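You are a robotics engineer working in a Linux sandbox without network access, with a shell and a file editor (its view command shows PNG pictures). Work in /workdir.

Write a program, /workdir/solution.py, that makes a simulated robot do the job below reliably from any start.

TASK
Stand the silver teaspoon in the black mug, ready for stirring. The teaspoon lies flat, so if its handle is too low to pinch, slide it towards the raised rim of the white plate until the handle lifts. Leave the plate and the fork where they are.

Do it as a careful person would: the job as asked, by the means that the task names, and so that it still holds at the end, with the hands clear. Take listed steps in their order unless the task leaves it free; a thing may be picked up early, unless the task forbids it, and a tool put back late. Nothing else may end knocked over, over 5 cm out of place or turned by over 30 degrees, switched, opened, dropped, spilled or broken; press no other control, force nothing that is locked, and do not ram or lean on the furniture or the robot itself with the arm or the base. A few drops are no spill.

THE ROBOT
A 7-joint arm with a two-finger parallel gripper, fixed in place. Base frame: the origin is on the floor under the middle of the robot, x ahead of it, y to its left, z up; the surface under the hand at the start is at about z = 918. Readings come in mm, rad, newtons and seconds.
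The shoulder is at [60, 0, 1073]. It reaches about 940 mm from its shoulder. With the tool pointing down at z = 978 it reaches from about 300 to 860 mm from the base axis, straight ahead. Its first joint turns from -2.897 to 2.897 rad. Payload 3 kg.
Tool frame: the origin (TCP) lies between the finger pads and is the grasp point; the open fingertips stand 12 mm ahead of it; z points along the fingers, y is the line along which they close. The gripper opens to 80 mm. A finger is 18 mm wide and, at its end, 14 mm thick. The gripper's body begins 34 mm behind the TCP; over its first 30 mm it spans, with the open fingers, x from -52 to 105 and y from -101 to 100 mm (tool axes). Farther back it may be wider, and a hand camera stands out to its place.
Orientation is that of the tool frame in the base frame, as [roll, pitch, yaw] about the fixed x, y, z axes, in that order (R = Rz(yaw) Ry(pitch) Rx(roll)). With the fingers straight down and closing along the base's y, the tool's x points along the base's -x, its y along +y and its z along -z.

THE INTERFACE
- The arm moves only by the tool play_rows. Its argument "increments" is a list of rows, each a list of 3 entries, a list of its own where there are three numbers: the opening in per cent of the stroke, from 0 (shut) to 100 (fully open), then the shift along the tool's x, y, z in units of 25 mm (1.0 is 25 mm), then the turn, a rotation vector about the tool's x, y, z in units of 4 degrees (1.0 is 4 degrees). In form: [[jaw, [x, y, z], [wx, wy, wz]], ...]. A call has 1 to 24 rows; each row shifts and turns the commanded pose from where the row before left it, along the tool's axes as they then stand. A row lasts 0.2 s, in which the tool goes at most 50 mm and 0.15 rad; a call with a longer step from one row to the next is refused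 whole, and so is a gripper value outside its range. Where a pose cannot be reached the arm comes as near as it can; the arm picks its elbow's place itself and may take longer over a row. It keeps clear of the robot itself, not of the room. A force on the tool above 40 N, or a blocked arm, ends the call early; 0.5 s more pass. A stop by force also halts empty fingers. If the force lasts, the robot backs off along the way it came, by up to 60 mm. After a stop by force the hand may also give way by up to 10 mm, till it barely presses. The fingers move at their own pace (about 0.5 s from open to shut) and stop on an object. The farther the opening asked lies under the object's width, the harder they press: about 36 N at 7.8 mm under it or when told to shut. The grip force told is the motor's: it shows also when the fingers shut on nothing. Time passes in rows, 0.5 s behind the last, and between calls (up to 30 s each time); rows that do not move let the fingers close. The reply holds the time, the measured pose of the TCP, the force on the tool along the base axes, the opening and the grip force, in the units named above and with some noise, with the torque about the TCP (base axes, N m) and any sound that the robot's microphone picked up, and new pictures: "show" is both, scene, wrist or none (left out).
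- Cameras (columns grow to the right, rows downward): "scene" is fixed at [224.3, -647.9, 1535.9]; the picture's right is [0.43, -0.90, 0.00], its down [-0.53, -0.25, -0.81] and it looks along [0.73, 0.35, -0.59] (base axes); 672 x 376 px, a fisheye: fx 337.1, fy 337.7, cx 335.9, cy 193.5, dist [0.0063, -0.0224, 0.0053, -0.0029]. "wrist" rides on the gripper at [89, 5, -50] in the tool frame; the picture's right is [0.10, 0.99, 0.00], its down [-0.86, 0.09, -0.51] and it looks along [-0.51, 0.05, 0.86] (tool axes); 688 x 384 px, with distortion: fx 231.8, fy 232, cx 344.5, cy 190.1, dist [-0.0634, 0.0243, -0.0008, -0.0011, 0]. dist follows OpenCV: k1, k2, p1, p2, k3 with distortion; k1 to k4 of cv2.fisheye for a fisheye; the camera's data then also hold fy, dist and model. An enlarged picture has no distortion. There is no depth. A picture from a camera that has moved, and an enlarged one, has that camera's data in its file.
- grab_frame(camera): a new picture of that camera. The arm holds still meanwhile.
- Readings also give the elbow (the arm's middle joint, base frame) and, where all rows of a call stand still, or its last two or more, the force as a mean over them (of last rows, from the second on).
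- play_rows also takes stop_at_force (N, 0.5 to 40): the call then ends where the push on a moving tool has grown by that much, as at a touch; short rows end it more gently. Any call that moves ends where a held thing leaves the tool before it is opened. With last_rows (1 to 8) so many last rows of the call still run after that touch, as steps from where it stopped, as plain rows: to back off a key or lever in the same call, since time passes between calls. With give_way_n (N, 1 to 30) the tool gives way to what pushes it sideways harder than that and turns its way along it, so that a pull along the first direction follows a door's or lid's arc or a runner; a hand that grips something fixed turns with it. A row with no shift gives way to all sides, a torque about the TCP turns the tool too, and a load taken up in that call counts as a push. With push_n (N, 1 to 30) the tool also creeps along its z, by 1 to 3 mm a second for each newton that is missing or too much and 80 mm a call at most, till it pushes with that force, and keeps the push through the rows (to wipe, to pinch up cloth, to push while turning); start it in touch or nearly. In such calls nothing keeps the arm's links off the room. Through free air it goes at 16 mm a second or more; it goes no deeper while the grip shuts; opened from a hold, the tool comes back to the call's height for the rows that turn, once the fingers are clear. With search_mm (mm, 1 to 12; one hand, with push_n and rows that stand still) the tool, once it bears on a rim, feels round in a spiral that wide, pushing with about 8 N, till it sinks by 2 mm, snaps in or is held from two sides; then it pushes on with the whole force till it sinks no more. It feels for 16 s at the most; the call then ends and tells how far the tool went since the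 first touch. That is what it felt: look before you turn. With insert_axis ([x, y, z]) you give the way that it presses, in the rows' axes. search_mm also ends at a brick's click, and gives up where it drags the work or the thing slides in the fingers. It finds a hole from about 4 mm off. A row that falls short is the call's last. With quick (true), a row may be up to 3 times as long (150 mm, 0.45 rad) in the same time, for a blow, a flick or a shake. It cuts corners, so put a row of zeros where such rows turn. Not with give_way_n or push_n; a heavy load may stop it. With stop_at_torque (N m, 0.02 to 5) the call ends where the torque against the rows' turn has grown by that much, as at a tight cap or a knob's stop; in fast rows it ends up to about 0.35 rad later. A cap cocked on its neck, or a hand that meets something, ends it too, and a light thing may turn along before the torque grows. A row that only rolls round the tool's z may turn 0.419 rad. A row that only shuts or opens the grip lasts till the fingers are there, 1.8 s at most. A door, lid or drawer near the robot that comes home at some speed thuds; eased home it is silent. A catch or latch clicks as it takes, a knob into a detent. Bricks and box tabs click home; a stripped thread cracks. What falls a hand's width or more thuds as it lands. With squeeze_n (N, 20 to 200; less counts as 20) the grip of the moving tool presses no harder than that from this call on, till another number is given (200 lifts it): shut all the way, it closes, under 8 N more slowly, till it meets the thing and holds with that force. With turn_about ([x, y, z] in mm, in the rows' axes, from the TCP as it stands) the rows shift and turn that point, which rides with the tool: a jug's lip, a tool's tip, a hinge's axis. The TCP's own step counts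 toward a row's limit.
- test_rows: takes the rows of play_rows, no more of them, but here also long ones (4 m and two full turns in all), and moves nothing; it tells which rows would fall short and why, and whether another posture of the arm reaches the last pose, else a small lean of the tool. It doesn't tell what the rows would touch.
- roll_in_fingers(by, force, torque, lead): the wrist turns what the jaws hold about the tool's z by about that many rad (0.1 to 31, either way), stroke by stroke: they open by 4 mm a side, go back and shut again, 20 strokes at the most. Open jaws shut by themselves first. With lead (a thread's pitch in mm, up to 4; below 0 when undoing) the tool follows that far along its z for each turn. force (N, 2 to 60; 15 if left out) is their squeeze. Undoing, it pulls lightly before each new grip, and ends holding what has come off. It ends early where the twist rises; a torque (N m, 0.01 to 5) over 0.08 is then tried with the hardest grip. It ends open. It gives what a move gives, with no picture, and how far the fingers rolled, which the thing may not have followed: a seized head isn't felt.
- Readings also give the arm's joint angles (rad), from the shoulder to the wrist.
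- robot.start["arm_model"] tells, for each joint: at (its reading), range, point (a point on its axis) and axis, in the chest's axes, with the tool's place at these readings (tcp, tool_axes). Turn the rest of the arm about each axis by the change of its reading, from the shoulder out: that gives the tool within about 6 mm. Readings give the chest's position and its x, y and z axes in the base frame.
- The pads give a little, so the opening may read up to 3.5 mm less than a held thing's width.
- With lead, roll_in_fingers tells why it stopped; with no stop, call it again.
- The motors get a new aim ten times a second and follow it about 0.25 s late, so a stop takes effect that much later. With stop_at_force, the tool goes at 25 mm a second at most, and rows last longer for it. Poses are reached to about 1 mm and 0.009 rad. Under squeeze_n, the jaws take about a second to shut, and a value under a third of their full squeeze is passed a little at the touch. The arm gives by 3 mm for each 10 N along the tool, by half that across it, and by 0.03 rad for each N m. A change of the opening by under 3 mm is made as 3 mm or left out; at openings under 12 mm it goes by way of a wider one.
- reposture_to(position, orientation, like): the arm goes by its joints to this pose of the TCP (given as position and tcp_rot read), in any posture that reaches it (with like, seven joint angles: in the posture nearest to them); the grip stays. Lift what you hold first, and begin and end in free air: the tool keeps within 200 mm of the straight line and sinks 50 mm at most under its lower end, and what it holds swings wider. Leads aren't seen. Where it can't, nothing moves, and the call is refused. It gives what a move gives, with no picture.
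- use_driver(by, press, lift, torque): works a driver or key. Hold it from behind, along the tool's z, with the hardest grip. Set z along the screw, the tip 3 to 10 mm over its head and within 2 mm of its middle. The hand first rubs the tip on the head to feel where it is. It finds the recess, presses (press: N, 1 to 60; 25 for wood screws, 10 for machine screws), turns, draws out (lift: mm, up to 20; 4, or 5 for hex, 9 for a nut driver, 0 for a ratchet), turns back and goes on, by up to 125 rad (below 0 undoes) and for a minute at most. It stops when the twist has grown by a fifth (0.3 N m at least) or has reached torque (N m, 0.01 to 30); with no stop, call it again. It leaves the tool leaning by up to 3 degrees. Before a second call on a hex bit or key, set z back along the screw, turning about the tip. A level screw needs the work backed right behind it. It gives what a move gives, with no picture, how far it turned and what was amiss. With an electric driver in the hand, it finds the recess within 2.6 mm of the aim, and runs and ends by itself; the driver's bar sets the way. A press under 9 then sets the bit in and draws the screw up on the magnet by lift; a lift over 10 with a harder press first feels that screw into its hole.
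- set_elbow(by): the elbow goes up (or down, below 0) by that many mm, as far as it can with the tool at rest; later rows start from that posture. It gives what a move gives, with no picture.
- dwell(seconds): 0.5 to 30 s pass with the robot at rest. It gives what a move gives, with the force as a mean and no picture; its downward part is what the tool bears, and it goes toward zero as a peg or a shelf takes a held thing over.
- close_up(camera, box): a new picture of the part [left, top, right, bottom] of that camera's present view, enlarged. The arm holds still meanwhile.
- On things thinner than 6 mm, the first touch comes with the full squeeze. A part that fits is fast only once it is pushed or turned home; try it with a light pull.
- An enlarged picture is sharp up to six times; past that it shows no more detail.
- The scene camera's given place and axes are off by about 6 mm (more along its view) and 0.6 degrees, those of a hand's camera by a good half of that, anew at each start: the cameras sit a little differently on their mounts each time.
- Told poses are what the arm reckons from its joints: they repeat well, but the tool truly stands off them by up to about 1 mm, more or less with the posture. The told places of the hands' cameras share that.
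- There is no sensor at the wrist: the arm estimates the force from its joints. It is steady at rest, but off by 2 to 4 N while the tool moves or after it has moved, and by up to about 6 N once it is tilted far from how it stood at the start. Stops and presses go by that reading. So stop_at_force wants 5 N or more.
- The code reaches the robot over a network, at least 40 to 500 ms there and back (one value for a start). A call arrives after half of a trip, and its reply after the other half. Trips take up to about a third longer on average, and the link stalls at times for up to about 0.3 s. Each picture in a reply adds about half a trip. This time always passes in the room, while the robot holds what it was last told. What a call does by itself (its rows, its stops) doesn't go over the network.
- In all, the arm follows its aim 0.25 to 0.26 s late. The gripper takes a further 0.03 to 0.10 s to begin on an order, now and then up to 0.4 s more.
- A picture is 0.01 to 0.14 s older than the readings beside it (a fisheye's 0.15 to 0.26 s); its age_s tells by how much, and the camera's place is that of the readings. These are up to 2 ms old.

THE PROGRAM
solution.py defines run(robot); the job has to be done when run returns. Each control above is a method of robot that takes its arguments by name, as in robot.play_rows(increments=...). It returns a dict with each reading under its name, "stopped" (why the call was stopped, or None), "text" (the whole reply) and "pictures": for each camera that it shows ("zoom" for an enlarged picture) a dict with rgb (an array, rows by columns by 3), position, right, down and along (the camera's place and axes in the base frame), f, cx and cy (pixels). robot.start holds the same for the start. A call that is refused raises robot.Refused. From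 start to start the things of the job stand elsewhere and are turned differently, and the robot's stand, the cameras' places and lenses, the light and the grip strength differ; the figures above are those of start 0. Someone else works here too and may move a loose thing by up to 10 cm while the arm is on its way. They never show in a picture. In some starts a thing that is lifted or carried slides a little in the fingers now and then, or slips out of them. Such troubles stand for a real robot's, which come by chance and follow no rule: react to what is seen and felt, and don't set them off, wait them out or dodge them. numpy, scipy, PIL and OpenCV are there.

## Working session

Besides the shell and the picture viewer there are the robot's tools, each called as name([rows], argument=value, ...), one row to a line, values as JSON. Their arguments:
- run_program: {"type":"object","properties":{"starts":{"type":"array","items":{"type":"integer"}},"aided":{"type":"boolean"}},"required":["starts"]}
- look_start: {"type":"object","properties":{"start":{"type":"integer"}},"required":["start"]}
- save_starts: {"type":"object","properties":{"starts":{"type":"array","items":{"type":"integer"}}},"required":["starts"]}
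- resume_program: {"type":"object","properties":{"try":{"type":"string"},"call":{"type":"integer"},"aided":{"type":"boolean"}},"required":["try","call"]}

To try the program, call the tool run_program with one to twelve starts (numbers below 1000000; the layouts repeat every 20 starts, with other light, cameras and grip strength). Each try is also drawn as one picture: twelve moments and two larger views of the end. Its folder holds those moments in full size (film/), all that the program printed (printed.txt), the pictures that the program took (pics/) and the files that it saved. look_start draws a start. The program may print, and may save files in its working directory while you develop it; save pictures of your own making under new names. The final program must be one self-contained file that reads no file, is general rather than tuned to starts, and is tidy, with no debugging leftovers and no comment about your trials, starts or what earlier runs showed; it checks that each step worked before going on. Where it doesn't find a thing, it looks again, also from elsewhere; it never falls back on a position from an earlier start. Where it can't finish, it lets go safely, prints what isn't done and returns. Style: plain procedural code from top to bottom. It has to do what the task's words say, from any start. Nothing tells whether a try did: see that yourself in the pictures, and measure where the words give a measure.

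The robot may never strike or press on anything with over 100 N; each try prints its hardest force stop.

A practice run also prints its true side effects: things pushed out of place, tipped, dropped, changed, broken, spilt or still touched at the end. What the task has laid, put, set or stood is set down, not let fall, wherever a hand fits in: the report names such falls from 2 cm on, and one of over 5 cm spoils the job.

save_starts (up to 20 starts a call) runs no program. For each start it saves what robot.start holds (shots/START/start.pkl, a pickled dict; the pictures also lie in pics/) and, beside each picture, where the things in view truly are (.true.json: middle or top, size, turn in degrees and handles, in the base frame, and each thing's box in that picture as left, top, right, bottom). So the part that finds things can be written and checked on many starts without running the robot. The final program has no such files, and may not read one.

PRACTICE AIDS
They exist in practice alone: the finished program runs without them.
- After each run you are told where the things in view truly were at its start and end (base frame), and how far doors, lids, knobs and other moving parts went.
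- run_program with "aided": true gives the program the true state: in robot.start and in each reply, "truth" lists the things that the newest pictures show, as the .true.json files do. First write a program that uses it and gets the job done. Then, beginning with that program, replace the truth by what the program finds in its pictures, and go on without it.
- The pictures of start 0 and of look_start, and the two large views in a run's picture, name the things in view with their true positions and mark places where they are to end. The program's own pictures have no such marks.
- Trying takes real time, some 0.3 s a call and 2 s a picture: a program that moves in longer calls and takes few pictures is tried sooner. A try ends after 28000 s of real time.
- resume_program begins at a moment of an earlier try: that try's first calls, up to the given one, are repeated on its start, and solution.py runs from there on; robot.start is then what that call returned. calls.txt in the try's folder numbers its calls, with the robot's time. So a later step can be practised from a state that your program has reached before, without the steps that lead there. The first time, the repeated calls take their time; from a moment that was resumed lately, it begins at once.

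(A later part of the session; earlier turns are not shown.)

View /workdir/pics/scene_all.png

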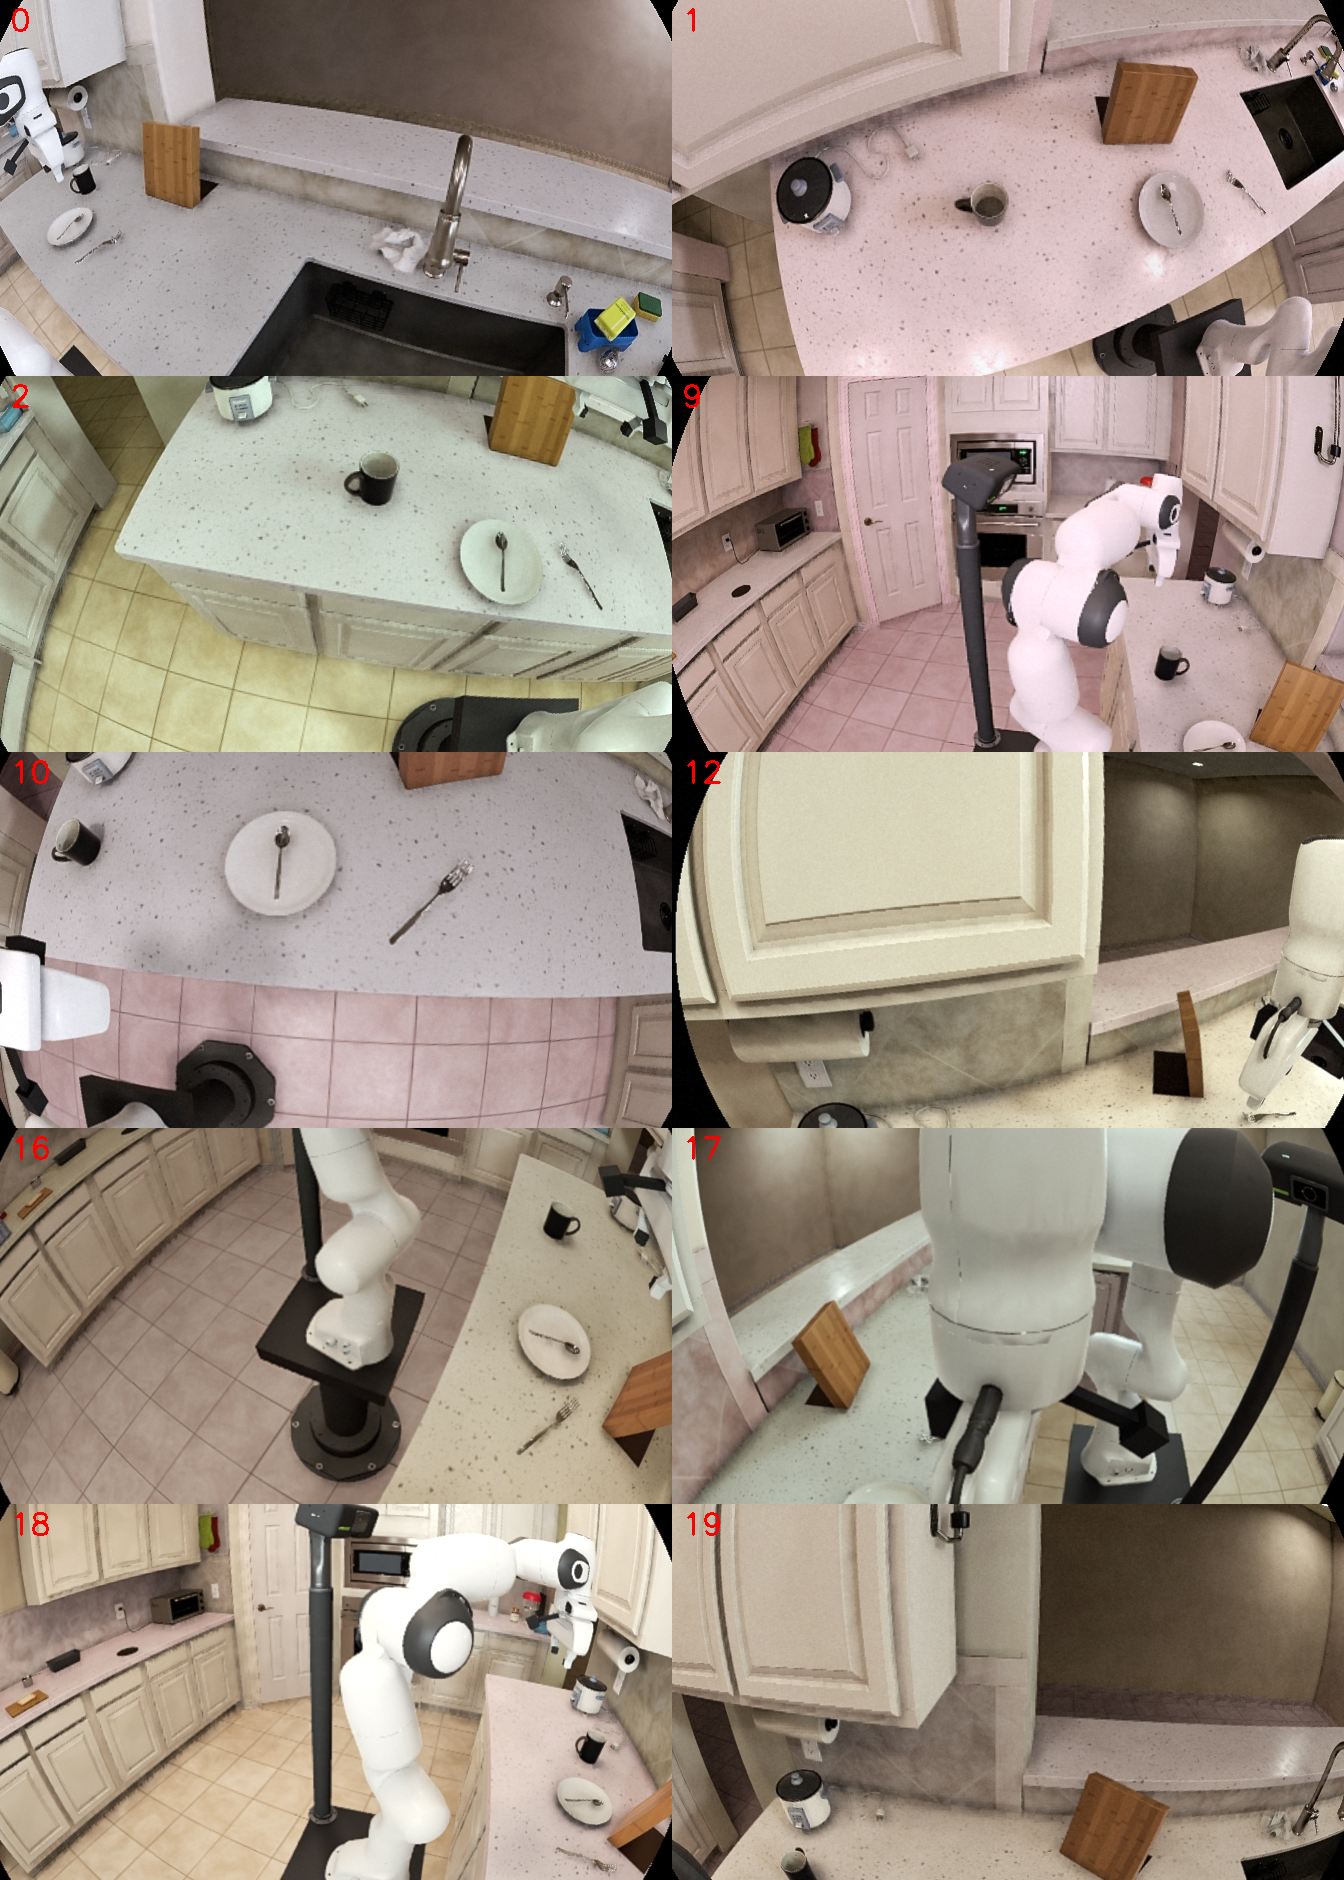

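```bash
mkdir -p /workdir/dev; cd /workdir; cat > dev/base.py <<'EOF'
import numpy as np, cv2, pickle
from scipy.spatial.transform import Rotation as Rot
np.set_printoptions(precision=2, suppress=True, linewidth=200)
S = {}
def pose(r):
    return np.array(r['position'], float), Rot.from_euler('xyz', r['tcp_rot']).as_matrix()
def rows_to(p0, R0, p1, R1, jaw, step=35., turn=0.12):
    rv = Rot.from_matrix(R0.T @ R1).as_rotvec()
    n = int(max(1, np.ceil(np.linalg.norm(p1-p0)/step), np.ceil(np.linalg.norm(rv)/turn)))
    rows = []; R = R0
    for i in range(n):
        rows.append([jaw, list(R.T @ (p1-p0)/n/25), list(np.degrees(rv)/n/4)])
        R = R @ Rot.from_rotvec(rv/n).as_matrix()
    return rows
def go(robot, p, R, jaw, step=35., turn=0.12, **kw):
    p0, R0 = pose(S['r'])
    rows = rows_to(p0, R0, np.array(p, float), R, jaw, step, turn)
    for i in range(0, len(rows), 24):
        r = S['r'] = robot.play_rows(increments=rows[i:i+24], **kw)
        if r['stopped']: break
    p1, R1 = pose(r)
    print('go', np.array(p), 'err', p1-p, round(np.degrees(Rot.from_matrix(R1.T@R).magnitude()),2), r['stopped'], r['contact_force'], r['gripper_width'], r['grasp_force'], r['joint angles'], r['time_s'])
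    return r
DOWN = np.diag([-1., 1, -1])
def ori(yaw, tilt=0, roll=0):
    return Rot.from_euler('z', yaw, degrees=True).as_matrix() @ Rot.from_euler('y', -tilt, degrees=True).as_matrix() @ DOWN @ Rot.from_euler('z', roll, degrees=True).as_matrix()
def truth(r):
    return {t['name']: t for t in (r['truth']['things'] if isinstance(r['truth'], dict) else r['truth'])}
EOF
cat dev/base.py > solution.py; cat >> solution.py <<'EOF'
def run(robot):
    S['r'] = robot.start
    T = truth(robot.start)
    sp = T['teaspoon']; c = np.array(sp['centre']); yaw = sp['yaw']
    log = []
    def shot(box=None, cam='wrist'):
        r = robot.grab_frame(camera=cam) if box is None else robot.close_up(camera=cam, box=box)
        log.append(r); return r
    def zoom(r, cam='wrist', m=10):
        b = truth(r)['teaspoon']['box']
        return shot([b[0]-m, b[1]-m, b[2]+m, b[3]+m], cam)
    go(robot, c+[0,0,200], ori(yaw), 100); r = shot(); print(r['text']); r=zoom(r); print(r['text'], {k:v for k,v in r['pictures']['zoom'].items() if k!='rgb'}, r['pictures']['zoom']['rgb'].shape)
    go(robot, c+[-10,0,100], ori(yaw), 100); r = shot()
    go(robot, c+[-40,0,50], ori(yaw), 40); r = shot(); shot(cam='scene')
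    go(robot, c+[0,-100,100], ori(yaw+90), 100)
    go(robot, c+[0,-100,45], ori(yaw+90), 100); r = shot(); zoom(r); shot(cam='scene')
    shot([400,60,640,240],'scene')
    go(robot, c+[-40,0,100], ori(yaw+170), 100)
    go(robot, c+[-40,0,100], ori(yaw,0,180), 100); shot()
    go(robot, c+[-40,0,60], ori(yaw,30,180), 40); shot(); shot(cam='scene')
    shot([400,60,640,240],'scene')
    pickle.dump(log, open('log.pkl','wb'))
EOF
```

```text
(no output)
```

run_program(starts=[2], aided=true)

```text
start 2: the program crashed; ended at 2 s after 2 calls; force stops 0; side effects: none; picture: runs/002_start2/film.png
truly, at the start (base frame, mm): teaspoon middle [421.0, 202.0, 924.0], turned -1.0 degrees; mug middle [543.0, 504.0, 958.0], turned 120.0 degrees; side plate middle [421.0, 202.0, 921.0], turned -1.0 degrees; fork middle [419.0, -21.0, 923.0], turned 38.0 degrees
truly, at the end (base frame, mm): teaspoon middle [421.0, 202.0, 924.0], turned -1.0 degrees; mug middle [543.0, 504.0, 958.0], turned 120.0 degrees; side plate middle [421.0, 202.0, 921.0], turned -1.0 degrees; fork middle [419.0, -21.0, 923.0], turned 38.0 degrees; second corner drawer middle [518.0, 381.0, 764.0], slid to 0.0 (shut 0.0, open 380.0); bamboo stand middle [843.0, 88.0, 1026.0], turned 0.0 degrees; first corner drawer middle [514.0, -49.0, 764.0], slid to 0.0 (shut 0.0, open 380.0)
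truly, parts that move: second corner drawer slides from 0 (shut) to 380 (open) mm: 0 at the start, 0 to 0 on the way, 0 at the end; first corner drawer slides from 0 (shut) to 380 (open) mm: 0 at the start, 0 to 0 on the way, 0 at the end
go [ 421.  202. 1124.] err [-0.5 -0.1  0.2] 0.19 None [-0.3, 2.8, 0.3] 80.2 0.0 [0.37, -0.454, 0.124, 2.391, 0.056, 1.199, 0.482] 1.8
taken
Traceback (most recent call last):
  File "solution.py", line 40, in run
    go(robot, c+[0,0,200], ori(yaw), 100); r = shot(); print(r['text']); r=zoom(r); print(r['text'], {k:v for k,v in r['pictures']['zoom'].items() if k!='rgb'}, r['pictures']['zoom']['rgb'].shape)
                                                                           ~~~~^^^
  File "solution.py", line 38, in zoom
    b = truth(r)['teaspoon']['box']
        ~~~~~~~~~~~~~~~~~~~~^^^^^^^
KeyError: 'box'
```

```bash
cd /workdir; cat >> dev/base.py <<'EOF'
def project(pic, P):
    P = np.asarray(P, float)
    d = (P - pic['position']) @ np.array([pic['right'], pic['down'], pic['along']]).T
    x, y = d[...,0]/d[...,2], d[...,1]/d[...,2]
    k1,k2,p1,p2,k3 = pic['dist'] if pic.get('dist') is not None and len(pic['dist'])==5 else (0,)*5
    r2 = x*x+y*y; g = 1+k1*r2+k2*r2*r2+k3*r2**3
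    return np.stack([pic['cx']+pic['f']*(x*g+2*p1*x*y+p2*(r2+2*x*x)), pic['cy']+pic.get('fy',pic['f'])*(y*g+p1*(r2+2*y*y)+2*p2*x*y)],-1)
EOF
cat dev/base.py > solution.py; cat >> solution.py <<'EOF'
def run(robot):
    S['r'] = robot.start
    T = truth(robot.start)
    sp = T['teaspoon']; c = np.array(sp['centre']); yaw = sp['yaw']
    log = []
    def shot(box=None, cam='wrist'):
        r = robot.grab_frame(camera=cam) if box is None else robot.close_up(camera=cam, box=box)
        log.append(r); return r
    def zoom(r, cam='wrist', m=10):
        uv = project(r['pictures']['wrist'], c+np.array([[a,b,d] for a in (-75,75) for b in (-20,20) for d in (-8,8)]))
        b = np.r_[np.maximum(uv.min(0),0), np.minimum(uv.max(0),[687,383])]
        return shot([int(v) for v in b], cam)
    go(robot, c+[0,0,200], ori(yaw), 100); r = shot(); print({k:v for k,v in r.items() if k!='pictures'}); r=zoom(r); print(r['text'], {k:v for k,v in r['pictures']['zoom'].items() if k!='rgb'}, r['pictures']['zoom']['rgb'].shape)
    go(robot, c+[-10,0,100], ori(yaw), 100); r = shot()
    go(robot, c+[-40,0,50], ori(yaw), 40); r = shot(); shot(cam='scene')
    go(robot, c+[0,-100,100], ori(yaw+90), 100)
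    go(robot, c+[0,-100,45], ori(yaw+90), 100); r = shot(); zoom(r); shot(cam='scene')
    shot([400,20,670,240],'scene')
    go(robot, c+[-40,0,100], ori(yaw+170), 100)
    go(robot, c+[-40,0,100], ori(yaw,0,180), 100); shot()
    go(robot, c+[-40,0,70], ori(yaw,30,180), 40); shot(); shot(cam='scene')
    shot([400,20,670,240],'scene')
    pickle.dump(log, open('log.pkl','wb'))
EOF
```

```text
(no output)
```

run_program(starts=[2], aided=true)

```text
start 2: the program ran to its end; ended at 19 s after 21 calls; force stops 0; side effects: none; picture: runs/003_start2/film.png
truly, at the start (base frame, mm): teaspoon middle [421.0, 202.0, 924.0], turned -1.0 degrees; mug middle [543.0, 504.0, 958.0], turned 120.0 degrees; side plate middle [421.0, 202.0, 921.0], turned -1.0 degrees; fork middle [419.0, -21.0, 923.0], turned 38.0 degrees
truly, at the end (base frame, mm): teaspoon middle [421.0, 202.0, 924.0], turned -1.0 degrees; mug middle [543.0, 504.0, 958.0], turned 120.0 degrees; side plate middle [421.0, 202.0, 921.0], turned -1.0 degrees; fork middle [419.0, -21.0, 923.0], turned 38.0 degrees; second corner drawer middle [518.0, 381.0, 764.0], slid to 0.0 (shut 0.0, open 380.0); first corner drawer middle [514.0, -49.0, 764.0], slid to 0.0 (shut 0.0, open 380.0)
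truly, parts that move: second corner drawer slides from 0 (shut) to 380 (open) mm: 0 at the start, 0 to 0 on the way, 0 at the end; first corner drawer slides from 0 (shut) to 380 (open) mm: 0 at the start, 0 to 0 on the way, 0 at the end
454, 0.124, 2.391, 0.056, 1.199, 0.482] 1.8
{'stopped': None, 'text': 'taken', 'taken': '', 'truth': [{'name': 'teaspoon', 'centre': [421.0, 202.0, 924.0], 'size': [140.0, 29.0, 14.0], 'yaw': -1.0, 'tilt': 0, 'foot_top_z': [917.0, 931.0], 'handles': [[401.0, 202.0, 924.0]]}, {'name': 'mug', 'centre': [543.0, 504.0, 958.0], 'size': [116.0, 78.0, 95.0], 'yaw': 120.0, 'tilt': 0, 'foot_top_z': [911.0, 1006.0], 'handles': [[516.0, 550.0, 966.0]]}, {'name': 'side plate', 'centre': [421.0, 202.0, 921.0], 'size': [200.0, 197.0, 20.0], 'yaw': -1.0, 'tilt': 0, 'foot_top_z': [911.0, 931.0]}, {'name': 'fork', 'centre': [419.0, -21.0, 923.0], 'size': [190.0, 24.0, 23.0], 'yaw': 38.0, 'tilt': 0, 'foot_top_z': [911.0, 934.0], 'handles': [[398.0, -38.0, 919.0]]}, {'name': 'second corner drawer', 'centre': [518.0, 381.0, 764.0], 'handles': [[333.0, 383.0, 721.0]], 'moves': 'slides', 'axis': [-1.0, 0.01, 0.0], 'now': 0.0, 'shut_open': [0.0, 380.0]}, {'name': 'bamboo stand', 'centre': [843.0, 88.0, 1026.0], 'size': [158.0, 222.0, 230.0], 'yaw': 0.0, 'tilt': 0, 'foot_top_z': [911.0, 1141.0]}, {'name': 'first corner drawer', 'centre': [514.0, -49.0, 764.0], 'handles': [[330.0, -47.0, 721.0]], 'moves': 'slides', 'axis': [-1.0, 0.01, 0.0], 'now': 0.0, 'shut_open': [0.0, 380.0]}]}
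2.11 times; it has an f, cx and cy of its own {'position': array([ 335.1,  206.2, 1172.1]), 'right': array([0.06, 1.  , 0.03]), 'down': array([ 0.81, -0.06,  0.58]), 'along': array([ 0.58, -0.01, -0.82]), 'f': 607.6, 'cx': 373.6, 'cy': 396.6, 'age_s': 0.031} (382, 688, 3)
go [ 411.  202. 1024.] err [-0.3  0.7 -1.2] 0.24 None [-0.7, 2.7, 0.0] 80.2 0.1 [0.374, -0.375, 0.15, 2.594, 0.066, 0.925, 0.49] 3.9
go [381. 202. 974.] err [ 0.4 -0.7  1. ] 0.37 None [0.7, 2.8, 1.0] 31.9 0.1 [0.394, -0.374, 0.171, 2.731, 0.098, 0.782, 0.504] 5.8
go [ 421.  102. 1024.] err [ 0.4  0.4 -0.2] 0.38 None [-0.3, 2.1, 0.2] 80.2 0.0 [0.553, -0.49, -0.278, 2.676, -0.159, 0.946, -1.161] 9.9
go [421. 102. 969.] err [-0.8  0.   0. ] 0.46 None [-0.9, 1.5, 0.6] 80.2 0.1 [0.552, -0.389, -0.293, 2.754, -0.161, 0.763, -1.152] 11.0
go [ 381.  202. 1024.] err [ 0.2  0.  -0.4] 0.42 None [-0.7, 1.4, 0.9] 80.2 0.2 [0.913, -0.487, -0.347, 2.663, -0.202, 0.949, -2.234] 15.3
go [ 381.  202. 1024.] err [ 0.2 -0.4  0.4] 0.44 None [-0.4, 0.7, -0.2] 80.2 0.1 [0.946, -0.494, -0.384, 2.662, -0.211, 0.955, -2.4] 16.4
go [381. 202. 994.] err [-0.2  0.5  0.3] 0.24 None [-0.3, 1.4, 0.4] 31.9 0.1 [0.611, -0.546, -0.051, 2.937, -0.82, 0.426, -1.861] 18.4
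```

```bash
cd /workdir; ls runs/003_start2 runs/003_start2/*/; cat > dev/mont.py <<'EOF'
import sys,cv2,numpy as np
def mont(ims,out,cols=2,labels=None):
    h=max(i.shape[0] for i in ims); w=max(i.shape[1] for i in ims)
    rows=-(-len(ims)//cols); M=np.zeros((rows*h,cols*w,3),np.uint8)
    for k,i in enumerate(ims):
        if i.ndim==2: i=np.dstack([i]*3)
        i=np.ascontiguousarray(i)
        if labels: cv2.putText(i,str(labels[k]),(5,18),0,.55,(0,0,255),2)
        M[k//cols*h:k//cols*h+i.shape[0],k%cols*w:k%cols*w+i.shape[1]]=i
    cv2.imwrite(out,M)
if __name__=='__main__':
    f=sys.argv[3:]
    mont([cv2.imread(x) for x in f],sys.argv[1],int(sys.argv[2]),[x.split('/')[-1] for x in f])
EOF
python3 dev/mont.py pics/m.png 2 runs/003_start2/pics/*.png
```

```text
runs/003_start2:
calls.txt
film
film.png
log.pkl
pics
printed.txt
solution.py

runs/003_start2/film/:
00_0s.png
01_6s.png
02_6s.png
03_6s.png
04_11s.png
05_11s.png
06_12s.png
07_12s.png
08_18s.png
09_19s.png
10_19s.png
11_19s.png

runs/003_start2/pics/:
000_scene.json
000_scene.png
000_wrist.json
000_wrist.png
002_wrist.json
002_wrist.png
003_zoom.json
003_zoom.png
005_wrist.json
005_wrist.png
008_wrist.json
008_wrist.png
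009_scene.json
009_scene.png
012_wrist.json
012_wrist.png
013_zoom.json
013_zoom.png
015_scene.json
015_scene.png
016_zoom.json
016_zoom.png
019_wrist.json
019_wrist.png
022_wrist.json
022_wrist.png
023_scene.json
023_scene.png
024_zoom.json
024_zoom.png
```

View /workdir/pics/m.png

```text
read_image /workdir/pics/m.png failed: ret.returncode=1, ret.stderr=b'convert: the picture is 1376x5376 pixels; each side may be at most 4096\n'
```

View /workdir/runs/003_start2/film.png

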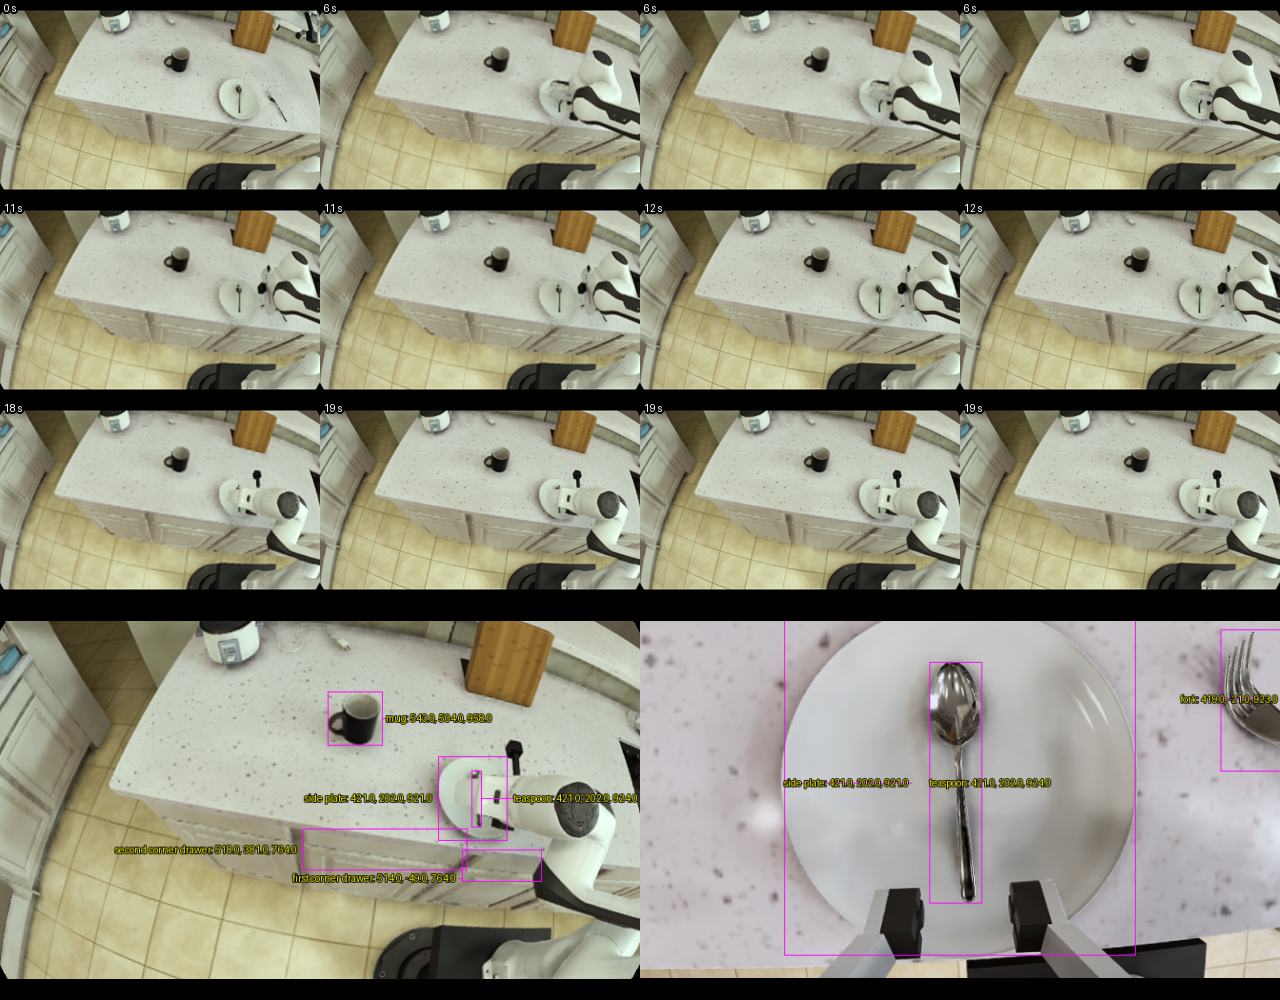

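```bash
cd /workdir; python3 -c "
import cv2,glob
for f in sorted(glob.glob('runs/003_start2/pics/*.png')): print(f,cv2.imread(f).shape)
"; P=runs/003_start2/pics; python3 dev/mont.py pics/m.png 2 $P/003_zoom.png $P/008_wrist.png $P/012_wrist.png $P/013_zoom.png  $P/019_wrist.png $P/022_wrist.png; cat $P/013_zoom.json
```

```text
runs/003_start2/pics/000_scene.png (376, 672, 3)
runs/003_start2/pics/000_wrist.png (384, 688, 3)
runs/003_start2/pics/002_wrist.png (384, 688, 3)
runs/003_start2/pics/003_zoom.png (382, 688, 3)
runs/003_start2/pics/005_wrist.png (384, 688, 3)
runs/003_start2/pics/008_wrist.png (384, 688, 3)
runs/003_start2/pics/009_scene.png (376, 672, 3)
runs/003_start2/pics/012_wrist.png (384, 688, 3)
runs/003_start2/pics/013_zoom.png (382, 688, 3)
runs/003_start2/pics/015_scene.png (376, 672, 3)
runs/003_start2/pics/016_zoom.png (672, 672, 3)
runs/003_start2/pics/019_wrist.png (384, 688, 3)
runs/003_start2/pics/022_wrist.png (384, 688, 3)
runs/003_start2/pics/023_scene.png (376, 672, 3)
runs/003_start2/pics/024_zoom.png (672, 672, 3)
{"position": [415.5, 16.9, 1017.5], "right": [-0.9979, 0.0589, 0.027], "down": [0.0637, 0.8128, 0.5791], "along": [0.0123, 0.5795, -0.8148], "f": 753.2, "cx": 334.5, "cy": -194.0, "age_s": 0.023}
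```

View /workdir/pics/m.png

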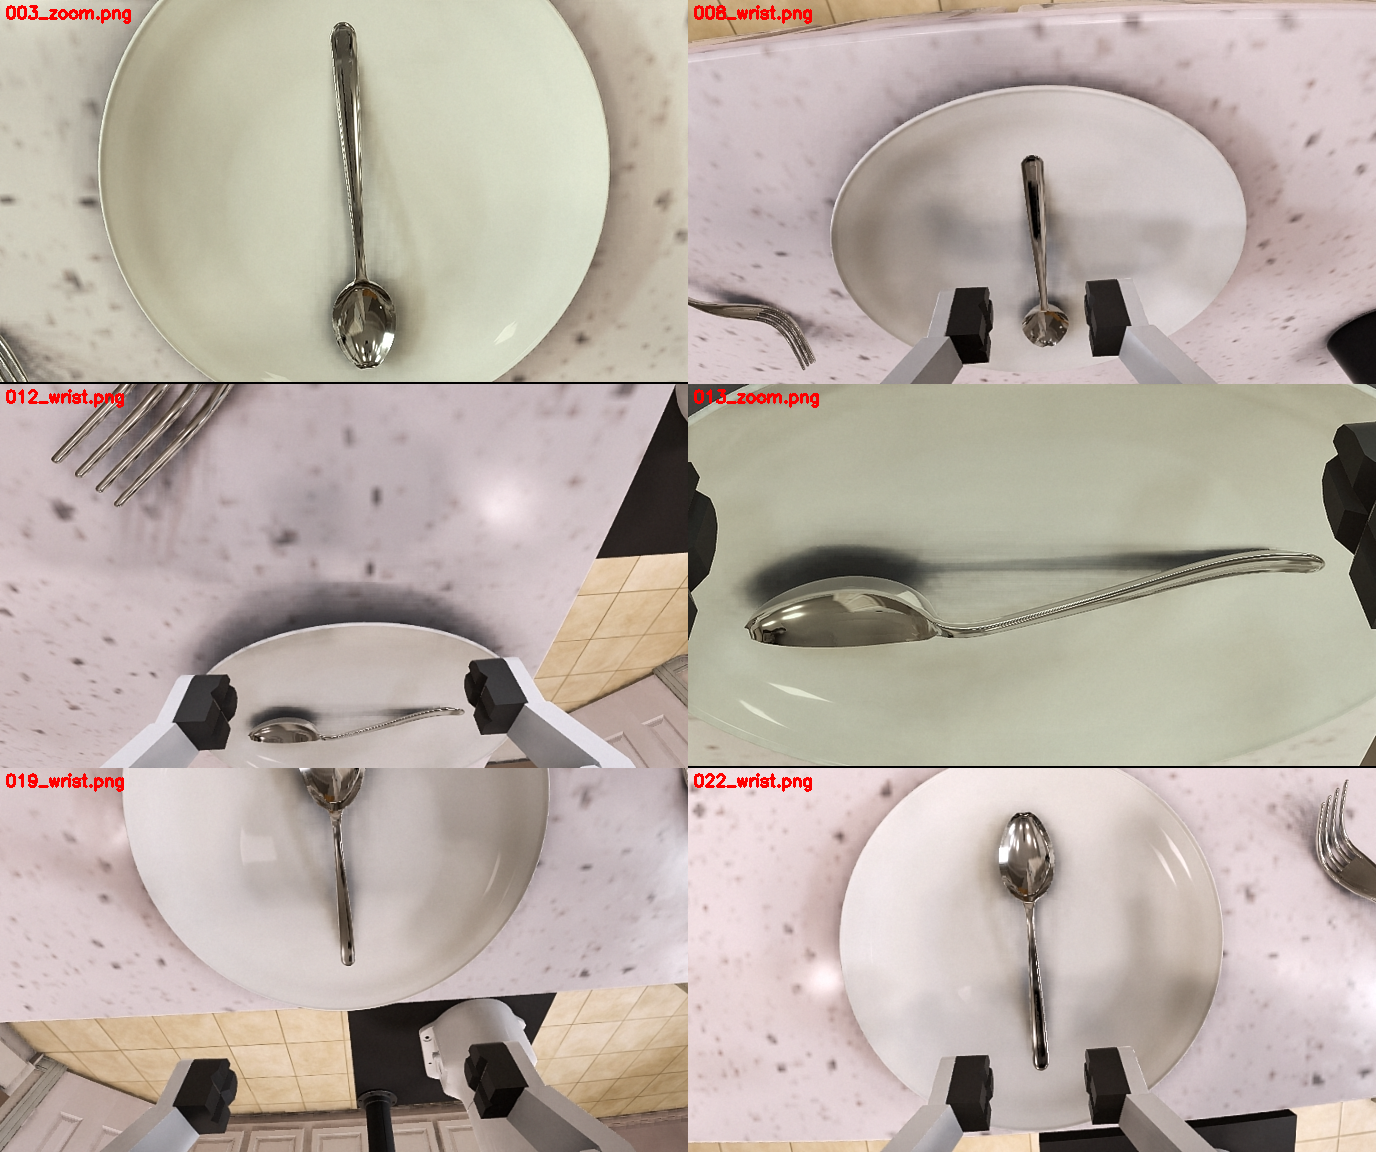

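save_starts(starts=[20,21,22,23,24,25,26,27,28,29,30,31,32,33,34,35,36,37,38,39])

```text
shots/20: start.pkl, pics/000_scene.true.json, pics/000_wrist.true.json
shots/21: start.pkl, pics/000_scene.true.json, pics/000_wrist.true.json
shots/22: start.pkl, pics/000_scene.true.json, pics/000_wrist.true.json
shots/23: start.pkl, pics/000_scene.true.json, pics/000_wrist.true.json
shots/24: start.pkl, pics/000_scene.true.json, pics/000_wrist.true.json
shots/25: start.pkl, pics/000_scene.true.json, pics/000_wrist.true.json
shots/26: start.pkl, pics/000_scene.true.json, pics/000_wrist.true.json
shots/27: start.pkl, pics/000_scene.true.json, pics/000_wrist.true.json
shots/28: start.pkl, pics/000_scene.true.json, pics/000_wrist.true.json
shots/29: start.pkl, pics/000_scene.true.json, pics/000_wrist.true.json
shots/30: start.pkl, pics/000_scene.true.json, pics/000_wrist.true.json
shots/31: start.pkl, pics/000_scene.true.json, pics/000_wrist.true.json
shots/32: start.pkl, pics/000_scene.true.json, pics/000_wrist.true.json
shots/33: start.pkl, pics/000_scene.true.json, pics/000_wrist.true.json
shots/34: start.pkl, pics/000_scene.true.json, pics/000_wrist.true.json
shots/35: start.pkl, pics/000_scene.true.json, pics/000_wrist.true.json
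shots/36: start.pkl, pics/000_scene.true.json, pics/000_wrist.true.json
shots/37: start.pkl, pics/000_scene.true.json, pics/000_wrist.true.json
shots/38: start.pkl, pics/000_scene.true.json, pics/000_wrist.true.json
shots/39: start.pkl, pics/000_scene.true.json, pics/000_wrist.true.json
```

```bash
cd /workdir; python3 -c "
import pickle,json
for i in range(20,40):
    s=pickle.load(open(f'shots/{i}/start.pkl','rb'))
    t={}
    for c in ('scene','wrist'):
        for th in json.load(open(f'shots/{i}/pics/000_{c}.true.json'))['things']:
            t[th['name']]=th
    print(i,s['position'],*[(n[:3],th['centre'],th['size'],th['yaw']) for n,th in t.items() if n in('teaspoon','mug')], t['side plate']['size'])
" | sed 's/\.0\b//g'; cat runs/003_start2/calls.txt | head -5 | cut -c1-200
```

```text
20 [109.5, 472.2, 1232.3] ('tea', [419, 458, 931], [140, 29, 14], 3) ('mug', [581, 629, 965], [116, 78, 95], -167) [200, 197, 20]
21 [379.3, -2.8, 1255.8] ('tea', [501, 179, 924], [140, 29, 14], 7) ('mug', [599, 647, 958], [116, 78, 95], 79) [200, 197, 20]
22 [419.6, 205.6, 1219.8] ('tea', [421, 202, 924], [140, 29, 14], -1) ('mug', [543, 504, 958], [116, 78, 95], 120) [200, 197, 20]
23 [281.5, 279.6, 1312.8] ('tea', [451, 505, 930], [140, 29, 14], 5) ('mug', [360, 705, 965], [116, 78, 95], -74) [200, 197, 20]
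24 [540.9, 63.1, 1311.5] ('tea', [441, 211, 937], [140, 29, 14], 4) ('mug', [366, 686, 971], [116, 78, 95], -17) [200, 197, 20]
25 [396.1, 280.4, 1244.1] ('tea', [510, 143, 919], [140, 29, 14], -6) ('mug', [465, 492, 953], [116, 78, 95], 147) [200, 197, 20]
26 [222.9, 319.6, 1289.2] ('tea', [464, 244, 934], [140, 29, 14], 6) ('mug', [274, 625, 969], [116, 78, 95], 30) [200, 197, 20]
27 [401.8, 33.8, 1240.5] ('tea', [463, 150, 936], [140, 29, 14], 1) ('mug', [458, 379, 970], [116, 78, 95], -134) [200, 197, 20]
28 [453, 174.5, 1298.1] ('tea', [443, 255, 930], [140, 29, 14], 3) ('mug', [434, 589, 964], [116, 78, 95], 28) [200, 197, 20]
29 [283.4, 336.9, 1265.6] ('tea', [504, 26, 921], [140, 29, 14], 0) ('mug', [423, 353, 955], [116, 78, 95], -27) [200, 197, 20]
30 [446.8, -218.8, 1288.6] ('tea', [642, -402, 934], [140, 29, 14], -5) ('mug', [708, 73, 968], [116, 78, 95], 113) [200, 197, 20]
31 [240, 410.5, 1254] ('tea', [505, 108, 929], [140, 29, 14], 1) ('mug', [420, 527, 963], [116, 78, 95], -4) [200, 197, 20]
32 [183.3, 400.1, 1281.4] ('tea', [555, 194, 925], [140, 29, 14], -5) ('mug', [520, 446, 959], [116, 78, 95], -18) [200, 197, 20]
33 [419.3, 244.3, 1287.3] ('tea', [432, 290, 930], [140, 29, 14], 6) ('mug', [306, 532, 964], [116, 78, 95], -78) [200, 197, 20]
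34 [132.1, 437.9, 1285] ('tea', [522, 177, 930], [140, 29, 14], -4) ('mug', [516, 488, 964], [116, 78, 95], 126) [200, 197, 20]
35 [385.2, 22.2, 1246] ('tea', [489, 198, 931], [140, 29, 14], 5) ('mug', [568, 463, 966], [116, 78, 95], -111) [200, 197, 20]
36 [362.6, 188.1, 1296.1] ('tea', [495, 42, 922], [140, 29, 14], -6) ('mug', [518, 482, 956], [116, 78, 95], -3) [200, 197, 20]
37 [186, 337.2, 1295] ('tea', [490, 405, 919], [140, 29, 14], 0) ('mug', [414, 747, 953], [116, 78, 95], -148) [200, 197, 20]
38 [179, 481.4, 1304.3] ('tea', [622, 196, 922], [140, 29, 14], -6) ('mug', [714, 441, 957], [116, 78, 95], 178) [200, 197, 20]
39 [493, 114.2, 1307.8] ('tea', [607, -447, 927], [140, 29, 14], -7) ('mug', [718, 33, 961], [116, 78, 95], 16) [200, 197, 20]
1 1.8 s play_rows
2 2.0 s grab_frame
3 2.5 s close_up
4 3.9 s play_rows
5 4.1 s grab_frame
```

```bash
cd /workdir; cat dev/base.py > solution.py; cat >> solution.py <<'EOF'
def run(robot):
    S['r'] = robot.start
    T = truth(robot.start)
    pl = T['side plate']; c = np.array(pl['centre']); c[2] = pl['foot_top_z'][0]
    log = []
    sc = robot.start['pictures']['scene']
    p = np.array([400,300,1200.]); v = p+[0,0,40]-sc['position']; v/=np.linalg.norm(v)
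    # tool y along the line of sight
    z = np.array([0,0,-1.]); z = z-v*(z@v); z/=np.linalg.norm(z)
    R = np.c_[np.cross(-v,z),-v,z]
    r = S['r'] = robot.reposture_to(position=list(p), orientation=list(Rot.from_matrix(R).as_euler('xyz')))
    print(r['text'])
    d = np.array([sc['right'],sc['down'],sc['along']])@(p-z*50-sc['position']); th=np.arccos(d[2]/np.linalg.norm(d)); uv=np.array([sc['cx'],sc['cy']])+sc['f']*th*d[:2]/np.linalg.norm(d[:2])
    print(uv)
    log.append((r,robot.close_up(camera='scene', box=[int(max(uv[0]-95,0)),int(max(uv[1]-95,0)),int(min(uv[0]+95,671)),int(min(uv[1]+95,375))])))
    pickle.dump(log, open('log.pkl','wb'))
    R = ori(90)
    go(robot, c+[0,140,60], R, 0)
    for rad, h in ((140,0),(32,6),(42,6),(52,6),(60,7),(68,9),(76,12),(84,15)):
        go(robot, c+[-10,rad,45], R, 0)
        go(robot, c+[-10,rad,12+h+7], R, 0, step=8)
        r = go(robot, c+[-10,rad,12+h-6], R, 0, step=.6, stop_at_force=5)
        print('TOUCH', rad, np.array(r['position'])-c, r['contact_force'], r['text'] if rad==140 else '')
        go(robot, c+[-10,rad,45], R, 0)
EOF
```

```text
(no output)
```

run_program(starts=[2], aided=true)

```text
start 2: the program ran to its end; ended at 56 s after 35 calls; force stops 0; side effects: none; picture: runs/005_start2/film.png
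truly, at the start (base frame, mm): teaspoon middle [421.0, 202.0, 924.0], turned -1.0 degrees; mug middle [543.0, 504.0, 958.0], turned 120.0 degrees; side plate middle [421.0, 202.0, 921.0], turned -1.0 degrees; fork middle [419.0, -21.0, 923.0], turned 38.0 degrees
truly, at the end (base frame, mm): teaspoon middle [421.0, 202.0, 924.0], turned -1.0 degrees; mug middle [543.0, 504.0, 958.0], turned 120.0 degrees; side plate middle [421.0, 202.0, 921.0], turned -1.0 degrees; second corner drawer middle [518.0, 381.0, 764.0], slid to 0.0 (shut 0.0, open 380.0); fork middle [419.0, -21.0, 923.0], turned 38.0 degrees; first corner drawer middle [514.0, -49.0, 764.0], slid to 0.0 (shut 0.0, open 380.0)
truly, parts that move: second corner drawer slides from 0 (shut) to 380 (open) mm: 0 at the start, 0 to 0 on the way, 0 at the end; first corner drawer slides from 0 (shut) to 380 (open) mm: 0 at the start, 0 to 0 on the way, 0 at the end
the row's line, as far along as the tool got [0.0, 0.6, 1.5] 0.0 29.2 [0.784, -0.096, -0.143, 2.585, -0.031, 0.653, -0.906] 36.9
TOUCH 60 [-9.8 60.4 22. ] [0.0, 0.6, 1.5] 
go [411. 262. 956.] err [-0.4 -0.1 -0.1] 0.18 None [-0.7, 2.3, -0.4] 0.0 28.9 [0.78, -0.152, -0.141, 2.574, -0.028, 0.714, -0.909] 37.9
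go [411. 270. 956.] err [ 0.3 -0.1  0.1] 0.18 None [-0.2, 1.9, -0.4] 0.0 29.1 [0.785, -0.136, -0.133, 2.557, -0.024, 0.717, -0.899] 38.8
go [411. 270. 939.] err [ 0.1 -0.6 -0.9] 0.18 None [-1.0, 2.4, 0.1] 0.0 28.8 [0.785, -0.098, -0.133, 2.571, -0.017, 0.665, -0.906] 40.1
go [411. 270. 926.] err [ 0.2 -0.4  9.2] 0.25 stopped in row 10: the force on the tool changed by as much as was asked; the commanded pose now lies on the row's line, as far along as the tool got [0.1, 0.5, 2.7] 0.0 28.8 [0.784, -0.089, -0.129, 2.569, -0.026, 0.663, -0.897] 42.8
TOUCH 68 [-9.8 67.6 24.2] [0.1, 0.5, 2.7] 
go [411. 270. 956.] err [-0.3 -0.6 -0.4] 0.19 None [-1.6, 2.1, -0.9] 0.0 29.0 [0.782, -0.136, -0.129, 2.559, -0.021, 0.717, -0.902] 43.7
go [411. 278. 956.] err [ 0.3  0.7 -0.1] 0.18 None [-0.3, 1.3, 1.2] 0.0 29.0 [0.789, -0.119, -0.119, 2.538, -0.017, 0.723, -0.888] 44.6
go [411. 278. 942.] err [ 0.1  0.2 -0.4] 0.31 None [0.5, 2.3, 0.5] 0.0 29.3 [0.785, -0.091, -0.117, 2.548, -0.024, 0.686, -0.883] 45.7
go [411. 278. 929.] err [-0.3 -0.1  9.8] 0.31 stopped in row 11: the force on the tool changed by as much as was asked; the commanded pose now lies on the row's line, as far along as the tool got [-0.2, 1.4, 1.5] 0.0 29.0 [0.785, -0.082, -0.115, 2.55, -0.021, 0.677, -0.885] 48.5
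TOUCH 76 [-10.3  75.9  27.8] [-0.2, 1.4, 1.5] 
go [411. 278. 956.] err [ 0.4  0.1 -0.6] 0.22 None [-1.6, 2.0, 0.3] 0.0 29.0 [0.784, -0.12, -0.115, 2.539, -0.014, 0.719, -0.892] 49.4
go [411. 286. 956.] err [-0.1 -0.2 -0.1] 0.22 None [0.5, 3.4, 1.6] 0.0 28.9 [0.789, -0.108, -0.106, 2.525, -0.012, 0.723, -0.88] 50.3
go [411. 286. 945.] err [ 0.   0.1 -0.2] 0.5 None [0.1, 2.0, 0.4] 0.0 28.9 [0.787, -0.082, -0.103, 2.529, -0.019, 0.698, -0.864] 51.4
go [411. 286. 932.] err [ 0.4  0.4 10.1] 0.16 stopped in row 12: the force on the tool changed by as much as was asked; the commanded pose now lies on the row's line, as far along as the tool got [0.3, 0.8, 3.4] 0.0 29.2 [0.785, -0.075, -0.103, 2.531, -0.01, 0.688, -0.878] 54.5
TOUCH 84 [-9.6 84.4 31.1] [0.3, 0.8, 3.4] 
go [411. 286. 956.] err [-0.2 -0.4 -0.9] 0.29 None [0.2, 0.9, -0.8] 0.0 29.4 [0.784, -0.108, -0.099, 2.529, -0.023, 0.716, -0.869] 55.4
```

```bash
cd /workdir; grep -A12 "TOUCH 140" runs/005_start2/printed.txt | cut -c1-250; grep TOUCH runs/005_start2/printed.txt | cut -c1-80; python3 - <<'EOF'
import sys; sys.path.insert(0,'dev')
from base import *
r,z=pickle.load(open('runs/005_start2/log.pkl','rb'))[0]
pic=z['pictures']['zoom']; p,R=pose(r)
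xs=np.arange(-120,160,.4); zs=np.arange(-220,40,.4)
X,Z=np.meshgrid(xs,zs); P=p+X[...,None]*R[:,0]+Z[...,None]*R[:,2]
uv=project(pic,P).astype(np.float32)
im=cv2.remap(pic['rgb'][...,::-1],uv[...,0],uv[...,1],1)
for x in (-52,0,105): cv2.line(im,(int((x+120)/.4),0),(int((x+120)/.4),700),(0,0,255),1)
for z in (-64,-34,0,12): cv2.line(im,(0,int((z+220)/.4)),(700,int((z+220)/.4)),(0,0,255),1)
cv2.imwrite('pics/m.png',im)
EOF
```

```text
TOUCH 140 [ -9.6 140.5  12.3] [-1.6, 2.0, 0.3] time_s: 10.5
position: [411.4, 342.5, 923.3]
tcp_rot: [-3.14, -0.004, -1.571]
contact_force: [-1.6, 2.0, 0.3]
ft_torque: [-0.3, -0.09, 0.08]
gripper_width: 0.0
grasp_force: 29.4
joint angles: [0.894, 0.065, -0.119, 2.417, 0.007, 0.661, -0.803]
elbow: [131.8, 73.1, 1382.9]
joints allow a turn about the tool's z of: [2.793, -2.793]
chest position: [0.1, 0.1, 1073.1]
chest axes: [[1.0, 0.0, 0.0], [0.0, 1.0, 0.0], [0.0, 0.0, 1.0]]
stopped in row 14: the force on the tool changed by as much as was asked; the commanded pose now lies on the row's line, as far along as the tool got
TOUCH 140 [ -9.6 140.5  12.3] [-1.6, 2.0, 0.3] time_s: 10.5
TOUCH 32 [-10.3  32.2  18.3] [-1.8, 0.5, 4.6] 
TOUCH 42 [-9.1 42.1 18.6] [0.9, 3.0, 0.2] 
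TOUCH 52 [-9.9 51.7 18.6] [0.4, 2.1, 1.6] 
TOUCH 60 [-9.8 60.4 22. ] [0.0, 0.6, 1.5] 
TOUCH 68 [-9.8 67.6 24.2] [0.1, 0.5, 2.7] 
TOUCH 76 [-10.3  75.9  27.8] [-0.2, 1.4, 1.5] 
TOUCH 84 [-9.6 84.4 31.1] [0.3, 0.8, 3.4] 
```

View /workdir/pics/m.png

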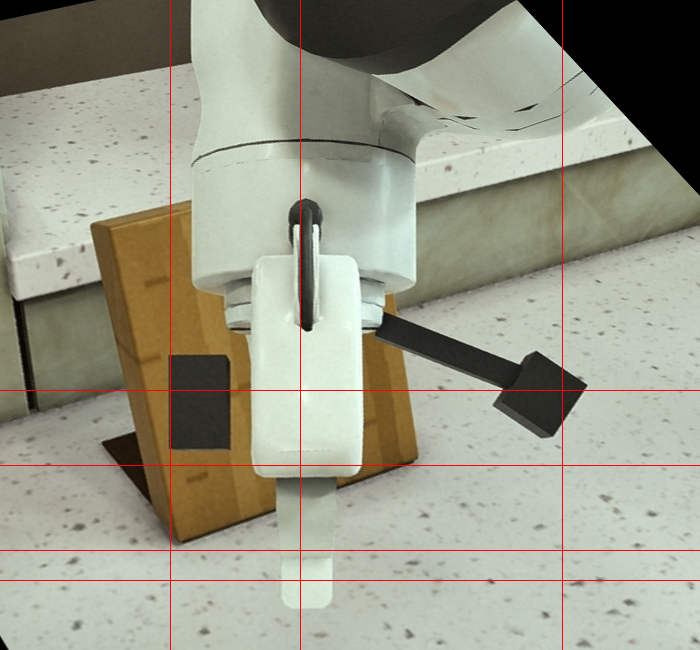

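```bash
cd /workdir; cat > dev/data.py <<'EOF'
import pickle,json,numpy as np
def start(i): return pickle.load(open(f'/workdir/shots/{i}/start.pkl','rb'))
def true(i):
    t={}
    for j in (i%20,i%20+20):
      for c in ('scene','wrist'):
        for th in json.load(open(f'/workdir/shots/{j}/pics/000_{c}.true.json'))['things']:
            t[th['name']]=th
    return t
EOF
python3 - <<'EOF'
import sys; sys.path.insert(0,'/workdir/dev')
from base import *; from data import *; from mont import mont
ims=[]
ids=[20,1,22,3,4,25,26,7,8,9,10,11,32,13,14,15,36,17,18,19]
for i in ids:
    s=start(i); T=true(i); z=T['mug']['foot_top_z'][0]; pic=s['pictures']['wrist']
    k=5.
    Y,X=np.meshgrid(np.arange(-800,1200,k),np.arange(0,1250,k)); P=np.dstack([X,Y,X*0+z])
    uv=project(pic,P).astype(np.float32)
    d=(P-pic['position']); c=d@pic['along']/np.linalg.norm(d,axis=2)
    im=cv2.remap(pic['rgb'][...,::-1],uv[...,0],uv[...,1],1); im[c<.45]=0
    for r in (400,600,800): cv2.circle(im,(160,0),int(r/k),(0,255,0),1)
    ims.append(im)
mont(ims,'/workdir/pics/m.png',4,ids)
EOF
```

```text
(no output)
```

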